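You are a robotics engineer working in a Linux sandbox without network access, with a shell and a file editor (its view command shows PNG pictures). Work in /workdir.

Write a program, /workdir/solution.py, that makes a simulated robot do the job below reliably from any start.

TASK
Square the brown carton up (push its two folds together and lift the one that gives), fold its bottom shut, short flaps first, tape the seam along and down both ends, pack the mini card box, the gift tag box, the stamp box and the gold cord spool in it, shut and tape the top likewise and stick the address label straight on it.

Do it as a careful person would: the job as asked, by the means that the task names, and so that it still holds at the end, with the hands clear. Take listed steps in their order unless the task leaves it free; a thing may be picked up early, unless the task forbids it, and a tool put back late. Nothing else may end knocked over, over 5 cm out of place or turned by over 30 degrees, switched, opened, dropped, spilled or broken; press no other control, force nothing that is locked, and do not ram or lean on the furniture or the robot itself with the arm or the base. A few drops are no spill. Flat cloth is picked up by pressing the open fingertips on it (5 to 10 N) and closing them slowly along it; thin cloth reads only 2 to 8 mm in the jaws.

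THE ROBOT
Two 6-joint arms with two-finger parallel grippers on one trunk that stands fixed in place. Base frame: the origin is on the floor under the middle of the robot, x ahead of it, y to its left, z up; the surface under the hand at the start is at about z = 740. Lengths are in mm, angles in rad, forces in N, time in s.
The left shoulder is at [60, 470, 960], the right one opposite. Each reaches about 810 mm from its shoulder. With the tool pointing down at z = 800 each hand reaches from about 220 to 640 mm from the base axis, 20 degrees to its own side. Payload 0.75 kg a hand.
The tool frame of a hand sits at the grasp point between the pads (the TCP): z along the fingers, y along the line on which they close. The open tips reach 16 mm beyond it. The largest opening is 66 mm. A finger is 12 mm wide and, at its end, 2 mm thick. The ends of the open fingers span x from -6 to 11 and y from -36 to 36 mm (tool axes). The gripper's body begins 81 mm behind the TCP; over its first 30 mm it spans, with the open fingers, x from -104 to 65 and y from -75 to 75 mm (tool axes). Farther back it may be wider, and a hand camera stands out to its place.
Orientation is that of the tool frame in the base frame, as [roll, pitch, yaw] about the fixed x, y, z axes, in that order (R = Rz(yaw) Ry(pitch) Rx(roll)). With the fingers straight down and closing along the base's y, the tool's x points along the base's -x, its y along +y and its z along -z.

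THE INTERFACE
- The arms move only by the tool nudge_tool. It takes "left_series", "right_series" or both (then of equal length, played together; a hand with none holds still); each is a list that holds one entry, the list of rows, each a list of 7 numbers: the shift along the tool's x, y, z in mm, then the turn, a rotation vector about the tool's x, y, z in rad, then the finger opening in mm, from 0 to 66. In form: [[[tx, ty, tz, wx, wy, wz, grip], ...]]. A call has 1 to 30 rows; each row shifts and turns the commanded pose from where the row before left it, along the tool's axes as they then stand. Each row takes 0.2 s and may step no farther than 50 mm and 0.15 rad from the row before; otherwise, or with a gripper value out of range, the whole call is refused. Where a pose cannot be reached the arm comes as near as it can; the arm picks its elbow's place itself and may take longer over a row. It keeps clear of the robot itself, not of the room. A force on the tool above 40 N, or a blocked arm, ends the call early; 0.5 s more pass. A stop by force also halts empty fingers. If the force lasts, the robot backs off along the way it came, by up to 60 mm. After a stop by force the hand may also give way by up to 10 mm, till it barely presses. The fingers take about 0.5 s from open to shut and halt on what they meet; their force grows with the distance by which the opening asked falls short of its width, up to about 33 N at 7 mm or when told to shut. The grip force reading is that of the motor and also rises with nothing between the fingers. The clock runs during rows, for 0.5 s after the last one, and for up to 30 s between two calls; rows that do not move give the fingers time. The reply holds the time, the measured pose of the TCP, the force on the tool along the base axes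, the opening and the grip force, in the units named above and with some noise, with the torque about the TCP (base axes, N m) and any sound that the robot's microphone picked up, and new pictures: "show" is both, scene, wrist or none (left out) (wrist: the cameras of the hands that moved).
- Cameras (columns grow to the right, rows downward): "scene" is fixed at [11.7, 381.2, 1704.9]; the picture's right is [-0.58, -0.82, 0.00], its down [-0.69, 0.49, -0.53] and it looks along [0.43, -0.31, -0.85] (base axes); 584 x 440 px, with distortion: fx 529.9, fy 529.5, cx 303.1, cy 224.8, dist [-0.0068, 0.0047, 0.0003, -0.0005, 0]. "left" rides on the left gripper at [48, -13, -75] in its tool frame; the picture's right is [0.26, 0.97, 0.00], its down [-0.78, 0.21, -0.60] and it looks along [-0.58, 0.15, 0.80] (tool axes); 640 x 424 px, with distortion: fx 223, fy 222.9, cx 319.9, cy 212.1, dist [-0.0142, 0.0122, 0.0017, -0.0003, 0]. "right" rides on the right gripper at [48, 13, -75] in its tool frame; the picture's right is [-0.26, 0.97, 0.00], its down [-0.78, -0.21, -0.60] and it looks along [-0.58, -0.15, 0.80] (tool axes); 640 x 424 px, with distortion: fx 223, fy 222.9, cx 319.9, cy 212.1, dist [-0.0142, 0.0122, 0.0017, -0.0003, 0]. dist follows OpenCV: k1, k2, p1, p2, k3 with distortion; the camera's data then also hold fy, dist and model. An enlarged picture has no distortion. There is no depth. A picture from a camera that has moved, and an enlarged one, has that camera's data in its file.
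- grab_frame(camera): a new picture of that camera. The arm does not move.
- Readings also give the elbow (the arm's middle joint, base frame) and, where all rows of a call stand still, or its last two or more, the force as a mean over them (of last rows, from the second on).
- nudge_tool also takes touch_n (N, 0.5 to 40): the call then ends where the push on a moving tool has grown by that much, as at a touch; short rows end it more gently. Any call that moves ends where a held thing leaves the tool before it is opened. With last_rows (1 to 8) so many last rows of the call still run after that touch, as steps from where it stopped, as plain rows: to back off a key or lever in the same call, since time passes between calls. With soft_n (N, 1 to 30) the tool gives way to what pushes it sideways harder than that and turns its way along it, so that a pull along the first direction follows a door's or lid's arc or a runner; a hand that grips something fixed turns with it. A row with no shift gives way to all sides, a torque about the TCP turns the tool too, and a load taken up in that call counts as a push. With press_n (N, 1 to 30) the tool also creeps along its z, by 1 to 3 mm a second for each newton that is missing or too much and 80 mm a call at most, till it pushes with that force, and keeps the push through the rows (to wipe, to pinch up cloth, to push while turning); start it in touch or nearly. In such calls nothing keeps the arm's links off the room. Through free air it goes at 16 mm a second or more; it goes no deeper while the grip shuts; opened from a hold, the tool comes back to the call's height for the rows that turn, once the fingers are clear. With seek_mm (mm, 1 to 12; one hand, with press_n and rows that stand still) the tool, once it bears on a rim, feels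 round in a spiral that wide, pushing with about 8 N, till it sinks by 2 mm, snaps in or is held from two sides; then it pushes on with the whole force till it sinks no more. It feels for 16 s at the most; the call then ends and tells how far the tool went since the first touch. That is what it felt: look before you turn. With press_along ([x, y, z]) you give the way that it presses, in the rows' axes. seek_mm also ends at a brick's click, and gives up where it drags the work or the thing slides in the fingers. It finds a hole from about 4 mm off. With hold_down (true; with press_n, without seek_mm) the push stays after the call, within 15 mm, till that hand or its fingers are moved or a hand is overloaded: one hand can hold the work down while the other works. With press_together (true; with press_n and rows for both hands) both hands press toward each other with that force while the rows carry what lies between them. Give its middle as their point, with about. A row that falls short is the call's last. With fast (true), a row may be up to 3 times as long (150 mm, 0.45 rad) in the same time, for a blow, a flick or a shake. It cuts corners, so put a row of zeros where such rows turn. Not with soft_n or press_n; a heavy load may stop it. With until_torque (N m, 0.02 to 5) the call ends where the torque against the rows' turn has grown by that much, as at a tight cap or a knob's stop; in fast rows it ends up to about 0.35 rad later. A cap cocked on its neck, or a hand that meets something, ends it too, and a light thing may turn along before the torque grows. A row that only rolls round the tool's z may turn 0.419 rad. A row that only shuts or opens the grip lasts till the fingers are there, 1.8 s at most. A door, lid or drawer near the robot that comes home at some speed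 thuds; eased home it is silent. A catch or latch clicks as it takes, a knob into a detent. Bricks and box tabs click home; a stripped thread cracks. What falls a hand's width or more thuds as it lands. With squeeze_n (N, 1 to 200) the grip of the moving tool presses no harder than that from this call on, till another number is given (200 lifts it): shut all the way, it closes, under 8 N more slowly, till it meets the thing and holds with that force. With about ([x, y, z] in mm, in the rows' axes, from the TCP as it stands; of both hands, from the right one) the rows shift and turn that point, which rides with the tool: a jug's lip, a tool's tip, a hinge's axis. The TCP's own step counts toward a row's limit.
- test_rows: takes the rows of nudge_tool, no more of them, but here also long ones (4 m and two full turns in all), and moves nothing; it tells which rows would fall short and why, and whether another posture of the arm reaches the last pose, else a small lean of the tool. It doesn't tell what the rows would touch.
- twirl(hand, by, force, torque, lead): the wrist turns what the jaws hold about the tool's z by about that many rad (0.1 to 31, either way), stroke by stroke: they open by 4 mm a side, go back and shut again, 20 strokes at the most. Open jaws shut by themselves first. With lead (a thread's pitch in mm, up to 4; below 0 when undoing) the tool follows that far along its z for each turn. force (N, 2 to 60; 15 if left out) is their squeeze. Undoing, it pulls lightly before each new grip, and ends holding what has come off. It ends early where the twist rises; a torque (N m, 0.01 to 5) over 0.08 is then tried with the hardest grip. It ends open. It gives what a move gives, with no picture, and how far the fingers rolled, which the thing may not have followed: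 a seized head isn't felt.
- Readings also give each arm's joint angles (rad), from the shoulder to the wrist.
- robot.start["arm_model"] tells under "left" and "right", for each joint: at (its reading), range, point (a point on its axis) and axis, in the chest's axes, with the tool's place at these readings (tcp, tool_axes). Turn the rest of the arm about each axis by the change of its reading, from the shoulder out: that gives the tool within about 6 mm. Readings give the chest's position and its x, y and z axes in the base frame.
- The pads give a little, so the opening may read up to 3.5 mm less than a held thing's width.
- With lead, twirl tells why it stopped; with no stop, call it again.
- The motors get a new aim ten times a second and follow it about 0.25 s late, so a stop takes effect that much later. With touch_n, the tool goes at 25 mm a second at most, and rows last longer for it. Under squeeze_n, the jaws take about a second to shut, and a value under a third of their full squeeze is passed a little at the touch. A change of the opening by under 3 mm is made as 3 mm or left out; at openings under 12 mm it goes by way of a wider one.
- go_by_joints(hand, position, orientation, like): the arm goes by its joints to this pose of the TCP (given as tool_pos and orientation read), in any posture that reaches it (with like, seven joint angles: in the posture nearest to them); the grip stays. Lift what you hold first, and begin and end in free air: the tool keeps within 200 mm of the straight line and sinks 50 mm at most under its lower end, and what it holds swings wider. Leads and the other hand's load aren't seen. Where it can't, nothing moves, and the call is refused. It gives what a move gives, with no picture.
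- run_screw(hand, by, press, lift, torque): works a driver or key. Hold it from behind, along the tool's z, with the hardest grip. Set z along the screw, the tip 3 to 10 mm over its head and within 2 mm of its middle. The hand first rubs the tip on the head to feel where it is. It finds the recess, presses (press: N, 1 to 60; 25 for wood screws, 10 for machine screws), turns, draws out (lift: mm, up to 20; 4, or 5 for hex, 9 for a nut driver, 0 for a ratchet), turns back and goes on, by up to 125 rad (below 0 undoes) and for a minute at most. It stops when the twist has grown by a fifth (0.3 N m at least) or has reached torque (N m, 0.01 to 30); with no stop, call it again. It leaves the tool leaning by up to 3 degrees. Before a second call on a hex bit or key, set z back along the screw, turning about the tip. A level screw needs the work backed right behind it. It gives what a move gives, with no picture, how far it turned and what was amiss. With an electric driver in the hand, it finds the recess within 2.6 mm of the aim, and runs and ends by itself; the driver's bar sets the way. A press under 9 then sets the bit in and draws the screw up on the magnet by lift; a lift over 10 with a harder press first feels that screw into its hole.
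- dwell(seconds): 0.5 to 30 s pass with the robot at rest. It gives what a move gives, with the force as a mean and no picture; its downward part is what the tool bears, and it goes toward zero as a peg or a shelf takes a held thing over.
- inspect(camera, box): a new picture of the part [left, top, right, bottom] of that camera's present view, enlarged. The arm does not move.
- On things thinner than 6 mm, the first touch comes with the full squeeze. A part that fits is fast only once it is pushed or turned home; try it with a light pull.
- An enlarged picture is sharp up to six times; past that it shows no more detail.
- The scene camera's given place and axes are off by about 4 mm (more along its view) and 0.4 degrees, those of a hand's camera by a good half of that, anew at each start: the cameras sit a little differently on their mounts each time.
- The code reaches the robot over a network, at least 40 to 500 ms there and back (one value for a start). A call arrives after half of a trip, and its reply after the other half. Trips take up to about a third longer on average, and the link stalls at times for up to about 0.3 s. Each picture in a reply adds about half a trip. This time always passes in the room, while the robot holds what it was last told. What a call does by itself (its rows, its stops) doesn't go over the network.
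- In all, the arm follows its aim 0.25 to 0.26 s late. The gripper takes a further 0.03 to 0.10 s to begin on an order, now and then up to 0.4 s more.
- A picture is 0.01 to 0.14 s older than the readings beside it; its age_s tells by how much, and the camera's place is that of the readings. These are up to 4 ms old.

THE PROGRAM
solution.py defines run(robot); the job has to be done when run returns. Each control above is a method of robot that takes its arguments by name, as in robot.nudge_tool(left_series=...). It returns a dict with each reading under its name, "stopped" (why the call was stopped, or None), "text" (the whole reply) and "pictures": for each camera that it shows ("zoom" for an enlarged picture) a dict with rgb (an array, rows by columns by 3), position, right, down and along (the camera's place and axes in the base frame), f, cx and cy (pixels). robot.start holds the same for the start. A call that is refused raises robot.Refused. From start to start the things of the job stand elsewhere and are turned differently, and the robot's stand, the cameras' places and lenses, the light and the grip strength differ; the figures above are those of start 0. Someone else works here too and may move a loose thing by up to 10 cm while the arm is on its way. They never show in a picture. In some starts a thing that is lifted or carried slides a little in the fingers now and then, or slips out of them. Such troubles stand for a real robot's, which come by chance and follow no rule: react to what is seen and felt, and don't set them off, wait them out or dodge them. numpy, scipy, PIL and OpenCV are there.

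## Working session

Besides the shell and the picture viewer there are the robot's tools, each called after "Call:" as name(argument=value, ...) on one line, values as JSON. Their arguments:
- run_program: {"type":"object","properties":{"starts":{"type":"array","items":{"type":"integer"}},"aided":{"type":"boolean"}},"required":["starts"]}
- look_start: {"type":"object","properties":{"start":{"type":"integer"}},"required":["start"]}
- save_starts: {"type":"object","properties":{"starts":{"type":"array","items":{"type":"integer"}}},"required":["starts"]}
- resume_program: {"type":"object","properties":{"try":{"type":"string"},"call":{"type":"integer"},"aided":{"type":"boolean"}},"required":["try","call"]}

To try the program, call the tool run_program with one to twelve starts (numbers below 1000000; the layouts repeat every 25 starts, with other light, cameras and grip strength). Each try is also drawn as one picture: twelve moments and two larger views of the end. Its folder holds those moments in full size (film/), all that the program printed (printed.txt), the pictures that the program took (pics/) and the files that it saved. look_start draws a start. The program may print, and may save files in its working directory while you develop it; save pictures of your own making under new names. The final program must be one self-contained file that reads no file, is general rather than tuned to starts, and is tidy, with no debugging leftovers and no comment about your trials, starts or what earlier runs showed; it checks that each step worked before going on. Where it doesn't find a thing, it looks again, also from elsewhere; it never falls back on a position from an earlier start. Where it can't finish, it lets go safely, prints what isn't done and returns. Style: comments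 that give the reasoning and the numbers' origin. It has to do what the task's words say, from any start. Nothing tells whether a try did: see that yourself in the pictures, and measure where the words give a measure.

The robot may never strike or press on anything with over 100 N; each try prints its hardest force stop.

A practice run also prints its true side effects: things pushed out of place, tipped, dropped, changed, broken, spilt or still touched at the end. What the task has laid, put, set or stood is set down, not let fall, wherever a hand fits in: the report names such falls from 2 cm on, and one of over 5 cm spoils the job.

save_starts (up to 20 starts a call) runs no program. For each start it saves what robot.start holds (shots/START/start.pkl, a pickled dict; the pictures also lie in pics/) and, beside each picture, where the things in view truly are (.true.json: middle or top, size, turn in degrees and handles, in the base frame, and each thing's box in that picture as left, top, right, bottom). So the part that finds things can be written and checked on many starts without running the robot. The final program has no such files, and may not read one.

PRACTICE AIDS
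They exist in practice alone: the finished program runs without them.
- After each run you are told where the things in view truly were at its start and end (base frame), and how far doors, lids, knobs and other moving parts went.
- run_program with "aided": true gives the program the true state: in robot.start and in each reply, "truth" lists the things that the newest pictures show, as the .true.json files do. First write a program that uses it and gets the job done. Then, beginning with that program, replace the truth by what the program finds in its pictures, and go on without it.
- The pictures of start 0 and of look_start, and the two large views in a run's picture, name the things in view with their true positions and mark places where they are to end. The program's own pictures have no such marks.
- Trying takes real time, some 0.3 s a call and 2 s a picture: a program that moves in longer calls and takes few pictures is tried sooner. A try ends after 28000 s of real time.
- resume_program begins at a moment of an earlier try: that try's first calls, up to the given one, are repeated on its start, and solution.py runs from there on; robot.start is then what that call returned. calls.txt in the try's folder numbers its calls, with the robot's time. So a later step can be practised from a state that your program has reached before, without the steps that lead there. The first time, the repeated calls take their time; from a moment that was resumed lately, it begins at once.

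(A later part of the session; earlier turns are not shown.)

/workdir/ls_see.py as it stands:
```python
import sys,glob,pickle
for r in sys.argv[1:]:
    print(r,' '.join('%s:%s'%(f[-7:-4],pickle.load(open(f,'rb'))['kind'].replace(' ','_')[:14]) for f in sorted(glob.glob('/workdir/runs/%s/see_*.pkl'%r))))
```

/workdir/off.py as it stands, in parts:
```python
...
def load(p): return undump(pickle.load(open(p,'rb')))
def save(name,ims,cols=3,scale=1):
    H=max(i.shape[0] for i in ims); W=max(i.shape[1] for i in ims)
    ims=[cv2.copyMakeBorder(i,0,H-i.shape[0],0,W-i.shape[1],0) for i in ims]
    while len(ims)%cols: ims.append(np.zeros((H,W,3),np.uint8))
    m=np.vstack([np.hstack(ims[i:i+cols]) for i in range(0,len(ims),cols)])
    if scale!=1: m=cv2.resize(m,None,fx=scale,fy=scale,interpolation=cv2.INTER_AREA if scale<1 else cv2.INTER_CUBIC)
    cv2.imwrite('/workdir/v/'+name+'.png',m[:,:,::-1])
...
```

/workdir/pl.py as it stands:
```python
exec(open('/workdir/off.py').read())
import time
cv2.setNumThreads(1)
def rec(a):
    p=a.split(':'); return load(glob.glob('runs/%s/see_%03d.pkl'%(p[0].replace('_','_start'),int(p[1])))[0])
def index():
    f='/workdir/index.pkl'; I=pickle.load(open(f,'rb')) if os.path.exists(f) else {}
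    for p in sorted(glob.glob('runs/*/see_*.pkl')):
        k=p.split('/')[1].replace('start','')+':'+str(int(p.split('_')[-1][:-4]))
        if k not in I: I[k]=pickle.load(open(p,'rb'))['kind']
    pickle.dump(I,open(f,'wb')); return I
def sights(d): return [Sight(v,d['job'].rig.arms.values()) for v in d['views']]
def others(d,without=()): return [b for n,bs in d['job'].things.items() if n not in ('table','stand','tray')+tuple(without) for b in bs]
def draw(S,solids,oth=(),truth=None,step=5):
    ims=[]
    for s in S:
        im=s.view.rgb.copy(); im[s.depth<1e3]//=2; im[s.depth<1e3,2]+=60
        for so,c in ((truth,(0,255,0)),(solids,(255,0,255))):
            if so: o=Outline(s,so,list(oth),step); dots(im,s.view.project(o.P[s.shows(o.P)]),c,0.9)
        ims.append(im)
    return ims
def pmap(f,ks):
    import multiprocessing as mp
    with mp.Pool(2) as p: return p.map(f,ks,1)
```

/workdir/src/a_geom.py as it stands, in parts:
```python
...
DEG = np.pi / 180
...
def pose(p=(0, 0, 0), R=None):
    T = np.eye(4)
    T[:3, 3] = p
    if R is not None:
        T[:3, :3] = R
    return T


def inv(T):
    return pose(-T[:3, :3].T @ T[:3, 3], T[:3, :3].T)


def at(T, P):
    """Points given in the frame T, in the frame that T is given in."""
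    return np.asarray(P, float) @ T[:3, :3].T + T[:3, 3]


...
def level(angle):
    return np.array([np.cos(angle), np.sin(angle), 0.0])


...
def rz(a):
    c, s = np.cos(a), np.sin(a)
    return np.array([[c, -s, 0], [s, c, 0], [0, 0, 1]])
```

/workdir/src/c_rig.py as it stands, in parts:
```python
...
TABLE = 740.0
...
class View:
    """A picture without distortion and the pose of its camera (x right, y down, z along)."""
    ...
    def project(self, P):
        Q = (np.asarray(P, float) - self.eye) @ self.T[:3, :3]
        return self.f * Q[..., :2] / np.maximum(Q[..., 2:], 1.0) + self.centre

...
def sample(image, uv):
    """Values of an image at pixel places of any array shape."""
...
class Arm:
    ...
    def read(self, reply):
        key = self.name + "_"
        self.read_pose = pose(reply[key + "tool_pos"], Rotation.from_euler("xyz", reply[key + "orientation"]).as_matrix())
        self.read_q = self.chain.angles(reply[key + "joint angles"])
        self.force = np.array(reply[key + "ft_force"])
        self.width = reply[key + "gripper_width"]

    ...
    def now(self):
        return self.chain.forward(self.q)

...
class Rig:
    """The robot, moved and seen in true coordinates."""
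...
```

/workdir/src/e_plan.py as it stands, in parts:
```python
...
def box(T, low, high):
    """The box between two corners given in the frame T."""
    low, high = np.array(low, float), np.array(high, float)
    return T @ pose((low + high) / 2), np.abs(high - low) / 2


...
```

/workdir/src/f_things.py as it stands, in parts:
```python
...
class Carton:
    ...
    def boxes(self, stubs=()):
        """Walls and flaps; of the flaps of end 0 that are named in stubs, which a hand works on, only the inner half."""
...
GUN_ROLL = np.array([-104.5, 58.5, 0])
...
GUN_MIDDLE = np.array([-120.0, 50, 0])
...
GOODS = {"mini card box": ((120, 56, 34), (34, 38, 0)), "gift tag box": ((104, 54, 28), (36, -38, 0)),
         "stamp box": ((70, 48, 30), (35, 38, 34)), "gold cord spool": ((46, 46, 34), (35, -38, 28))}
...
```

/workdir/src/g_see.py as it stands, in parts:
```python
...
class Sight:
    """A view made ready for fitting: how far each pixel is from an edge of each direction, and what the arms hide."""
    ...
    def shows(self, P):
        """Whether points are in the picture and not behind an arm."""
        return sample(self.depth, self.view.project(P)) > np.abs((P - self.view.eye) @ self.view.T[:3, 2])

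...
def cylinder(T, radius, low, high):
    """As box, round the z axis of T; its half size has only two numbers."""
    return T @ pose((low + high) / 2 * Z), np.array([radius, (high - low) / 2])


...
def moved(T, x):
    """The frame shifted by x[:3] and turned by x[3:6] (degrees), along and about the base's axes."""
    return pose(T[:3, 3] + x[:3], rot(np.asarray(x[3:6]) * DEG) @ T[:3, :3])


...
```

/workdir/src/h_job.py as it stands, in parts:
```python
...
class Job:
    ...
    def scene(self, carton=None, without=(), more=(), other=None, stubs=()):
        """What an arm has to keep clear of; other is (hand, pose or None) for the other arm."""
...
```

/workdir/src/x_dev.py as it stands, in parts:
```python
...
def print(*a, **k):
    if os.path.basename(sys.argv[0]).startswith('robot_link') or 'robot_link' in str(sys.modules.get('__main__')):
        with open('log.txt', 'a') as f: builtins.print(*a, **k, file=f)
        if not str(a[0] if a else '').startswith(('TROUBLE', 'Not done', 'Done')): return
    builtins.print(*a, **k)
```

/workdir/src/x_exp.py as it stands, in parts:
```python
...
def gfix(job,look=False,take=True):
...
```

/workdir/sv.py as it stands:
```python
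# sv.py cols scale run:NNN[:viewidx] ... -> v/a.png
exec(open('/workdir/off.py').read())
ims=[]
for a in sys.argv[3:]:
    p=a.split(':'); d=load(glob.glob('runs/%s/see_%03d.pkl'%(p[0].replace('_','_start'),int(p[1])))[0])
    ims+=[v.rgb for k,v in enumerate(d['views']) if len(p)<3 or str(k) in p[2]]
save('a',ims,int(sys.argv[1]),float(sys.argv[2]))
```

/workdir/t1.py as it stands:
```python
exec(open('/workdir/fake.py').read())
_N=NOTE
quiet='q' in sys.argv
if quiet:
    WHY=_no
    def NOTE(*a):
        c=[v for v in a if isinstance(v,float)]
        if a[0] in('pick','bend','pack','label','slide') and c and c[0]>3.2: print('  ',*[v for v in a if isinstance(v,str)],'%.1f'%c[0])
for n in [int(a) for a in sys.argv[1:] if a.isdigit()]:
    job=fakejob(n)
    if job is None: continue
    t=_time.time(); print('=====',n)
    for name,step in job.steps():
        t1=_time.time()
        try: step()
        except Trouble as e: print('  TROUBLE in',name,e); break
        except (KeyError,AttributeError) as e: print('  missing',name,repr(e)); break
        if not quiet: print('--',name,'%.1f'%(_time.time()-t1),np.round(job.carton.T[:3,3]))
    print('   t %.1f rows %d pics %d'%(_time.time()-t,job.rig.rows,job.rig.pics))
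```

```bash
cd /workdir && grep -h MOVED runs/*/log.txt | cut -c1-110; python3 - <<'EOF'
import json,glob,numpy as np
for s in range(25):
    T={}
    for f in glob.glob('shots/%d/**/*.true.json'%s,recursive=True):
        d=json.load(open(f)); d=d if isinstance(d,list) else d.get('things',d)
        for t in d: T[t['name']]=t
    if s==0: print({n:t.get('size') for n,t in T.items() if 'carton ' not in n or 'leaf' in n})
    g=lambda n:'%4d %4d %4d'%(*T[n]['centre'][:2],T[n]['yaw']) if n in T else ' '*14
    def rel(n):
        if n not in T or 'goods tray' not in T: return ' '*12
        a=np.radians(T['goods tray']['yaw']); d=np.array(T[n]['centre'][:2])-T['goods tray']['centre'][:2]
        return '%4d%4d%4d'%(d@[np.cos(a),np.sin(a)],d@[-np.sin(a),np.cos(a)],T[n]['yaw']-T['goods tray']['yaw'])
    print('%2d'%s,*[g(n)+' |' for n in('red tape gun','label feeder','shirt basket','carton leaflet','goods tray')],*[rel(n) for n in('mini card box','stamp box')])
EOF
```

```text
   MOVED red tape gun [411.0, -179.0, 769.0] [409.0, -190.0, 769.0]
   MOVED mini card box [487.0, 445.0, 761.0] [352.0, 646.0, 761.0]
   MOVED gift tag box [399.0, 426.0, 758.0] [311.0, 561.0, 758.0]
   MOVED stamp box [304.0, 460.0, 759.0] [219.0, 537.0, 759.0]
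   MOVED gold cord spool [319.0, 366.0, 761.0] [274.0, 476.0, 761.0]
   MOVED red tape gun [409.0, -190.0, 769.0] [417.0, -181.0, 769.0]
   MOVED red tape gun [515.0, -164.0, 769.0] [530.0, -169.0, 769.0]
   MOVED red tape gun [513.0, -247.0, 769.0] [520.0, -255.0, 769.0]
{'brown carton': [220.0, 101.0, 4.0], 'mini card box': [120.0, 56.0, 34.0], 'gift tag box': [104.0, 54.0, 28.0], 'stamp box': [70.0, 48.0, 30.0], 'gold cord spool': [46.0, 46.0, 34.0], 'address label': [76.0, 114.0, 0.0], 'goods tray': [190.0, 270.0, 10.0]}
 0                |                |                |                |  486  411  -74 |    0  89   2  -42 -88   4
 1                |                |                |                |  437  383  -98 |    0  89   2  -43 -88   4
 2  451 -383    4 |                |                |                |                |                          
 3                |                |                |                |  516  344  -98 |    0  89   2  -43 -88   4
 4                |                |                |                |  398  431  -81 |    0  90   2  -43 -88   4
 5                |                |                |                |  464  311  -79 |    0  89   2  -42 -88   4
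 6                |                |                |                |  504  457  -95 |    0  89   2  -43 -88   4
 7                |  468 -420 -101 |  683 -568  -90 |                |  504  410  -76 |    0  89   2  -43 -88   4
 8                |                |                |                |  427  381  -98 |    0  89   2  -44 -88   4
 9                |                |                |                |  445  363  -87 |    0  90   2  -42 -88   4
10                |                |                |                |  498  295  -90 |    0  90   2  -43 -88   4
11                |                |                |                |  514  278  -88 |    0  90   2  -44 -87   4
12                |                |                |                |  483  287  -83 |    0  89   2  -43 -88   4
13  464 -173   -5 |                |                |                |  452  443 -103 |   -1  90   2  -42 -87   4
14                |                |                |                |  477  245  -96 |    0  90   2  -42 -87   4
15  434 -192    7 |  391 -370 -110 |  633 -518  -90 |                |  456  463 -115 |    1  89   2  -43 -87   4
16                |                |                |                |  511  298  -97 |    0  89   2  -42 -87   4
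17  489 -197   -1 |                |                |                |  528  448 -107 |    0  90   2  -42 -88   4
18                |                |                |                |  454  395 -106 |    0  89   2  -43 -88   4
19  478 -239    3 |                |                |                |  507  402 -102 |    0  90   2  -42 -87   4
20                |                |                |                |  415  282  -88 |    0  90   2  -43 -87   4
21                |                |                |                |  390  323  -92 |    0  90   2  -43 -87   4
22                |                |                |                |  497  412  -91 |    0  90   2  -42 -88   4
23  492 -220  -10 |  446 -422  -71 |  683 -568  -90 |                |  499  398  -98 |    0  89   2  -42 -88   4
24                |                |                |                |  517  453  -78 |    0  90   2  -42 -88   4
```

```bash
cd /workdir && grep -n basket fake.py t1.py | head -5; cat > p4.py <<'EOF'
exec(open('/workdir/pl.py').read())
I=index(); data=[]
for k,v in I.items():
    if v in('survey','goods','gun','label'): d=rec(k); data+=[(k,w,d['truth'],d['job'].rig) for w in d['views']]
for s in range(25):
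    st=pickle.load(open('shots/%d/start.pkl'%s,'rb')); T={}
    for f in glob.glob('shots/%d/**/*scene.true.json'%s,recursive=True):
        d=json.load(open(f)); T.update({t['name']:t for t in (d if isinstance(d,list) else d['things'])})
    class R: start=st
    rig=Rig(R); data.append(('s%d'%s,View(st['pictures']['scene'],rig.scene_pose,'scene'),T,rig))
out={}
fr=lambda t:pose([*t['centre'][:2],TABLE],rz(t['yaw']*DEG))
grid=lambda a,b,z:np.array([[x,y,z] for x in np.linspace(-a,a,7) for y in np.linspace(-b,b,7)])
ring=lambda r,c:np.array([c+r*level(a) for a in np.arange(0,6.28,.3)])
for k,v,T,rig in data:
    S=Sight(v,rig.arms.values()); P={}
    for n in GOODS:
        if n in T and T[n]['foot_top_z'][0]<746: s=GOODS[n][0]; P[n]=at(fr(T[n]),grid(s[0]*.33,s[1]*.33,s[2]+4))
    if 'goods tray' in T: F=fr(T['goods tray']); P['tray']=at(F,[[x,y,4] for x in(-80,80) for y in range(-30,120,10)]); P['wood']=at(F,[[x,y,0] for x in(-130,-160,-190) for y in range(-30,160,10)])
    if 'red tape gun' in T: G=fr(T['red tape gun'])@pose([142,-48.5,30]); P['hub']=at(G,ring(24,GUN_ROLL+25*Z)); P['roll']=at(G,ring(45,GUN_ROLL+25*Z)); P['handle']=at(G,[[x,31,16] for x in range(-280,-180,5)])
    if 'address label' in T: F=fr(T['address label']); P['label']=at(F,grid(30,50,75)); P['feeder']=at(F,[[x,y,74] for x in(-50,50) for y in range(-20,60,8)])
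    if 'shirt basket' in T and 'label feeder' in T and v.name=='right' and I.get(k)=='survey': print(k,T['shirt basket']['centre'],T['shirt basket']['size'],T['label feeder']['centre'],T['label feeder']['yaw'],T['address label']['centre'])
    for n,p in P.items():
        ok=S.shows(p)
        if ok.mean()>.6: c=np.median(sample(v.rgb,v.project(p[ok])),0)+8.; out.setdefault(n,[]).append([np.log(c[0]/c[1]),np.log(c[2]/c[1]),c[1]])
for n,a in out.items(): a=np.array(a); print('%-16s'%n,len(a),*[np.percentile(a[:,i],[0,10,50,90,100]).round(2 if i<2 else 0) for i in range(3)])
EOF
python3 p4.py
```

```text
mini card box    52 [-0.39 -0.36 -0.29 -0.19  0.24] [-0.33  0.3   0.36  0.39  0.41] [ 51.  65.  84. 103. 124.]
gift tag box     61 [-0.82 -0.77 -0.69 -0.52  0.36] [-0.58 -0.42 -0.38 -0.32 -0.28] [ 41.  64. 100. 130. 168.]
gold cord spool  62 [0.13 0.15 0.19 0.22 0.25] [-0.42 -0.38 -0.36 -0.29 -0.22] [ 69.  92. 130. 165. 191.]
tray             56 [-0.21 -0.11 -0.03  0.01  0.18] [-0.26 -0.05  0.01  0.05  0.19] [ 51.  81. 111. 149. 192.]
hub              51 [0.21 0.91 0.98 1.07 1.13] [-0.34 -0.19 -0.16 -0.11 -0.1 ] [ 37.  44.  53.  76. 111.]
roll             53 [0.23 0.34 0.4  0.44 0.47] [-0.83 -0.8  -0.74 -0.62 -0.34] [ 69.  73.  89. 124. 135.]
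handle           36 [0.21 0.75 0.91 1.11 1.18] [-0.33 -0.24 -0.12 -0.06 -0.05] [35. 42. 61. 82. 84.]
wood             47 [0.13 0.17 0.19 0.23 0.28] [-0.39 -0.37 -0.34 -0.3  -0.28] [113. 124. 137. 171. 210.]
label            37 [-0.05 -0.02  0.03  0.08  0.13] [-0.1  -0.07 -0.04 -0.    0.  ] [140. 146. 182. 242. 259.]
feeder           36 [-0.1  -0.09 -0.04  0.03  0.11] [-0.06  0.01  0.04  0.07  0.08] [ 44.  48.  56.  86. 120.]
stamp box        53 [0.54 0.94 1.12 1.25 1.32] [-0.06 -0.03  0.    0.04  0.11] [18. 27. 51. 68. 82.]
```

```bash
cd /workdir && cat > p5.py <<'EOF'
exec(open('/workdir/pl.py').read())
I=index()
def gun(G,d):
    R=G@pose(GUN_ROLL); c=np.array([d[0],d[1],0])
    return [cylinder(R,53.5+d[2],-24+d[3],24),cylinder(R,36+d[4],20,25+d[5]),cylinder(R,14+d[6],20,28+d[7]),cylinder(G@pose(c),11.8+d[8],-25+d[9],25+d[10]),
            box(G,[-300+d[11],20+d[12],-18+d[13]],[-164+d[14],42+d[15],16+d[16]])]
fr=lambda t:pose([*t['centre'][:2],TABLE],rz(t['yaw']*DEG))
ims=[]
for k,v in I.items():
    if v=='gun':
        d=rec(k); n=[j for j in I if j.split(':')[0]==k.split(':')[0] and I[j]=='gun near' and 0<int(j.split(':')[1])-int(k.split(':')[1])<30]
        S=sights(d)+(sights(rec(n[0])) if n else []); G=fr(d['truth']['red tape gun'])@pose([142,-48.5,30]); oth=d['job'].carton.boxes()
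        x,sc,sh=fit(S,lambda x:gun(moved(G,x),x[6:]),[6,6,2,.2,.2,2]+[2]*17,oth,step=6)
        print(k,'%.0f %.2f'%(sc,sh),x[[0,1,2,5]].round(1),x[6:].round(1))
        if k=='072_31:199': ims+=draw(S,gun(moved(G,x),x[6:]),oth)
    if v=='held gun':
        d=rec(k); job=d['job']; job.rig.robot=type('R',(),dict(fresh=d['truth'],t=0))
        import io,contextlib
        with contextlib.redirect_stdout(io.StringIO()): gfix(job)
        G=job.rig.right.now@inv(job.grip); S=sights(d); oth=job.carton.boxes()
        f=lambda x:gun(G@moved(pose(GUN_MIDDLE),x)@pose(-GUN_MIDDLE),x[6:])
        x,sc,sh=fit(S,f,[4,4,4,1,1,1]+[2]*17,oth,step=6)
        print(k,'%.0f %.2f'%(sc,sh),x[:6].round(1),x[6:].round(1))
        if k=='072_31:236': ims+=draw(S,f(x),oth)
    if v=='label':
        T=rec(k)['truth']; print('feeder in label',at(inv(fr(T['address label'])),T['label feeder']['centre']),T['label feeder']['size'],T['label feeder']['yaw']-T['address label']['yaw'],T.get('shirt basket'))
save('a',ims,3,0.8)
EOF
export OMP_NUM_THREADS=1; python3 p5.py | sed 's/  */ /g; s/\. / /g' | cut -c1-190
```

```text
060_0:162 194 0.79 [-11.5 -4.5 -0.1 -1.3] [ 0.1 -0.9 0 -0.1 0 0.8 0 -0.1 0 0.3 0.3 -0.3 0.6 -0.9 -0.3 0.6 -0.9]
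062_0:175 377 0.83 [-10.2 -3.3 -0.1 -1.1] [ 0.3 -1 0 1.5 0 0.6 0 0.2 0 0.2 0.2 0.3 0 -2.6 0.3 0 -2.6]
062_0:209 218 0.82 [ 3.1 -2.8 7.1 0.9 0.5 -0.6] [-0.1 -1.2 0 0.3 0 -0.3 0 -0.4 0 1 1 0.3 -0 0.3 0.3 -0 0.3]
062_0:215 190 0.80 [ 3.1 -2 7.2 0.4 0.1 -0.6] [ 0.3 -1.5 0 0.2 0 0.8 0 -0.2 0 0.2 0.2 -0.9 0.5 -0.2 -0.9 0.5 -0.2]
063_0:174 371 0.83 [-10.3 -3.5 -0.4 -1.1] [ 0.3 -1.3 0 1.3 0 0.7 0 -0 0 0.1 0.1 0.1 0.1 -2.4 0.1 0.1 -2.4]
063_0:204 184 0.76 [ 3 -1.6 7.5 0.1 0.3 -0.6] [-0 -1.4 0 0.3 0 -0.1 0 -0.1 0 0.6 0.6 -0 -0 0.1 -0 -0 0.1]
063_0:210 187 0.77 [ 2.8 -2.3 8.1 0.7 -0.4 -0.9] [ 0.5 -1.1 0 0.3 0 0.7 0 -0.3 0 0.5 0.5 -0.9 0.7 -0.2 -0.9 0.7 -0.2]
063_4:175 368 0.84 [ 1.9 -0.3 0.2 0.4] [ 0.3 -0.9 0 1.9 0 0.1 0 0.1 0 0.8 0.8 0.5 -0 -2.8 0.5 -0 -2.8]
063_4:205 189 0.75 [ 0.2 3.6 0.2 -0.2 0.1 -0.5] [ 0.9 -1.2 0 -0.2 0 -0.2 0 -0.3 0 0.5 0.5 -1.2 0.7 0.2 -1.2 0.7 0.2]
063_4:212 184 0.74 [-0.2 3.3 0.7 -0.1 -0.4 -0.8] [ 0.9 -1 0 -0.3 0 -0.1 0 -0.2 0 0.5 0.5 -1.2 0.6 0.1 -1.2 0.6 0.1]
063_4:461 373 0.84 [ 0.9 -1.8 0.8 -0.2] [ 0.4 -1 0 1.3 0 0.1 0 0.2 0 0.9 0.9 -0.3 -0 -2 -0.3 -0 -2 ]
063_4:497 188 0.75 [ 0.8 3.3 0.6 -0.3 -0.3 -0.6] [ 1 -1.2 0 0.1 0 -0.2 0 -0.2 0 0.4 0.4 -0.9 0.6 -0.1 -0.9 0.6 -0.1]
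063_4:503 185 0.74 [ 0.1 2.9 0.2 -0.7 -0 -1 ] [ 1.1 -1.4 0 -0.7 0 0.1 0 -0.1 0 0.5 0.5 -1.1 0.4 0.2 -1.1 0.4 0.2]
feeder in label [ 0 26 37.] [120.0, 118.0, 75.0] 0.0 {'name': 'shirt basket', 'centre': [583.0, -518.0, 765.0], 'size': [236.0, 226.0, 50.0], 'yaw': -90.0, 'tilt': 0, 'foot_top_z': [740.0, 7
072_31:199 276 0.84 [-2.5 -1.9 0.7 -1.4] [ 1.3 1.2 0 1.6 0 0.1 0 0.2 0 0.6 0.6 0.7 -0.5 -2.1 0.7 -0.5 -2.1]
072_31:232 228 0.78 [-0.7 -2.8 -2.1 -0.2 0.3 -0.7] [ 0.1 -1.9 0 0.1 0 -1.3 0 0.3 0 0.6 0.6 -0.7 0.3 -0 -0.7 0.3 -0 ]
072_31:236 182 0.74 [-0.8 -2 -1.2 0.4 -0.3 -0.3] [ 0.6 -1.3 0 -0.2 0 -0.2 0 -0.3 0 0.6 0.6 -0.7 0.2 -0.1 -0.7 0.2 -0.1]
072_31:497 348 0.87 [-1 0.9 0.7 -0.2] [ 0.6 -0.3 0 0.7 0 0.4 0 0.2 0 0.8 0.8 0.2 -0.3 -1.7 0.2 -0.3 -1.7]
072_31:529 184 0.75 [-1 -2.5 -1.2 -1 -0.3 -0.6] [ 0.4 -1.8 0 -0.3 0 -0.2 0 -0.3 0 0.7 0.7 -0.9 0.4 -0.1 -0.9 0.4 -0.1]
072_31:534 182 0.75 [-1.2 -1.9 -2.1 -1 0.2 -0.5] [ 0.6 -1.6 0 -0.4 0 -0.1 0 -0.1 0 0.6 0.6 -1 0.3 -0.3 -1 0.3 -0.3]
feeder in label [-0.09 26.02 37 ] [120.0, 118.0, 75.0] 0.0 {'name': 'shirt basket', 'centre': [683.0, -518.0, 765.0], 'size': [236.0, 226.0, 50.0], 'yaw': -90.0, 'tilt': 0, 'foot_top_z': [74
072_47:199 258 0.88 [-3.3 0.3 2 -0.1] [ 0.9 -0.7 0 2.4 0 0.4 0 0.2 0 0.2 0.2 0 -0.4 -2.2 0 -0.4 -2.2]
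072_47:232 189 0.76 [-4.3 -5.7 -0.4 -0.1 -0 -0.4] [ 0.1 -1.3 0 -0.2 0 -0.3 0 -0.3 0 0.6 0.6 -0.8 0.2 0.1 -0.8 0.2 0.1]
072_47:237 182 0.75 [-4.4 -5.9 -0.3 -0.2 0.2 -0.5] [-0 -1.3 0 -0.3 0 -0 0 -0.2 0 0.5 0.5 -0.6 0.1 -0.1 -0.6 0.1 -0.1]
072_47:498 276 0.86 [-2.9 1 1.3 0.1] [ 0.8 -0.8 0 2.7 0 0.5 0 0.3 0 0.3 0.3 0.1 0 -3.1 0.1 0 -3.1]
072_47:531 207 0.78 [-4.5 -5 -0.4 -0.2 0.1 -0.3] [ 0.2 -1.3 0 -0 0 -0.6 0 -0.3 0 0.9 0.9 -0.7 0 -0.1 -0.7 0 -0.1]
072_47:538 190 0.77 [-4.4 -5 -1 -0.1 0.2 -0.3] [ 0.2 -1.7 0 -0.3 0 -0.3 0 -0.1 0 0.7 0.7 -0.7 0.1 -0.1 -0.7 0.1 -0.1]
feeder in label [-0.23 25.71 37 ] [120.0, 118.0, 75.0] 0.0 {'name': 'shirt basket', 'centre': [683.0, -568.0, 765.0], 'size': [236.0, 226.0, 50.0], 'yaw': -90.0, 'tilt': 0, 'foot_top_z': [74
```

View /workdir/v/a.png

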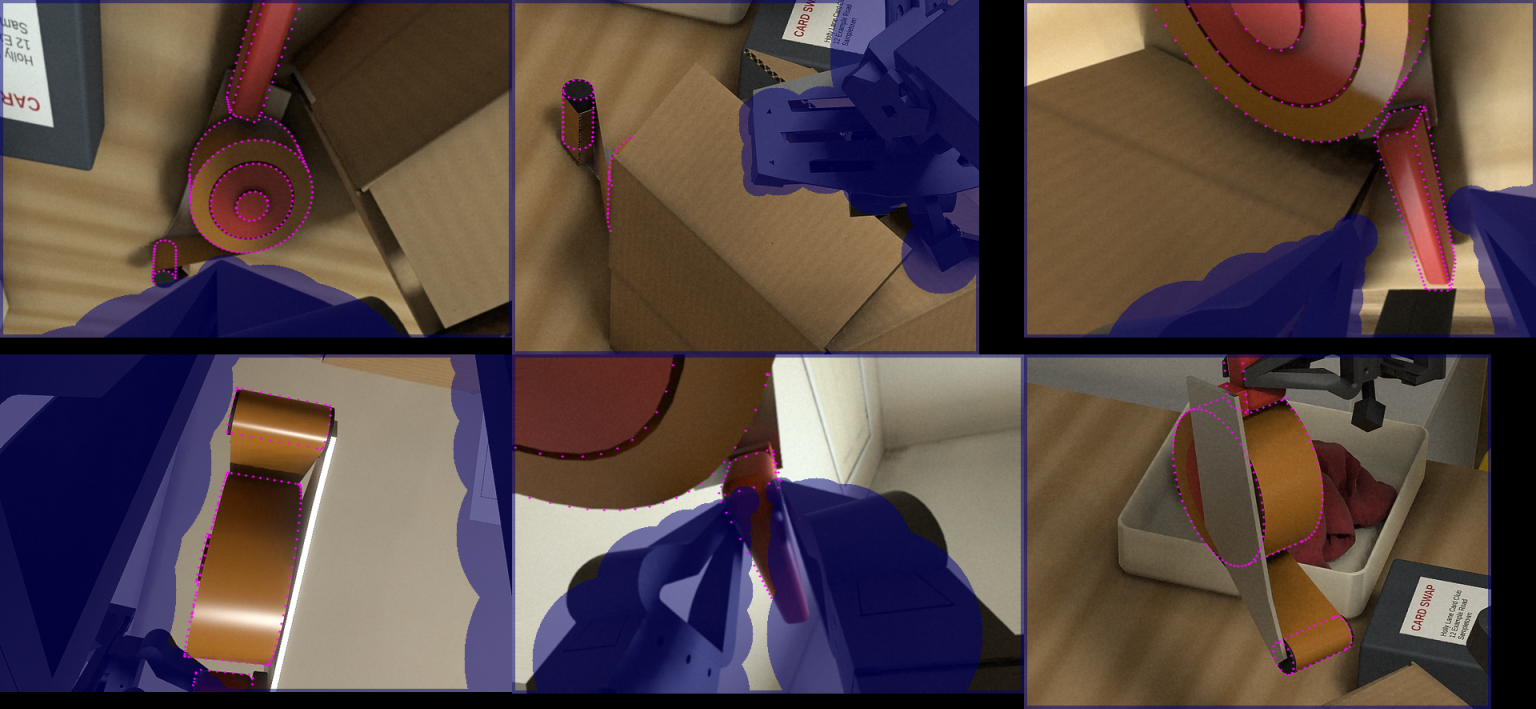

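```bash
cd /workdir && python3 sv.py 3 0.75 072_31:265:01 072_47:266:0 072_31:339:0 072_31:346:0 072_47:419:0 063_4:577:01 072_47:419:1; python3 ls_see.py 063_start4 | tr ' ' '\n' | tail -9 | tr '\n' ' '
```

```text
497:held_gun 503:held_gun 533:carton 536:label 539:confirm 542:label_near 551:label_over 565:carton 577:carton 
```

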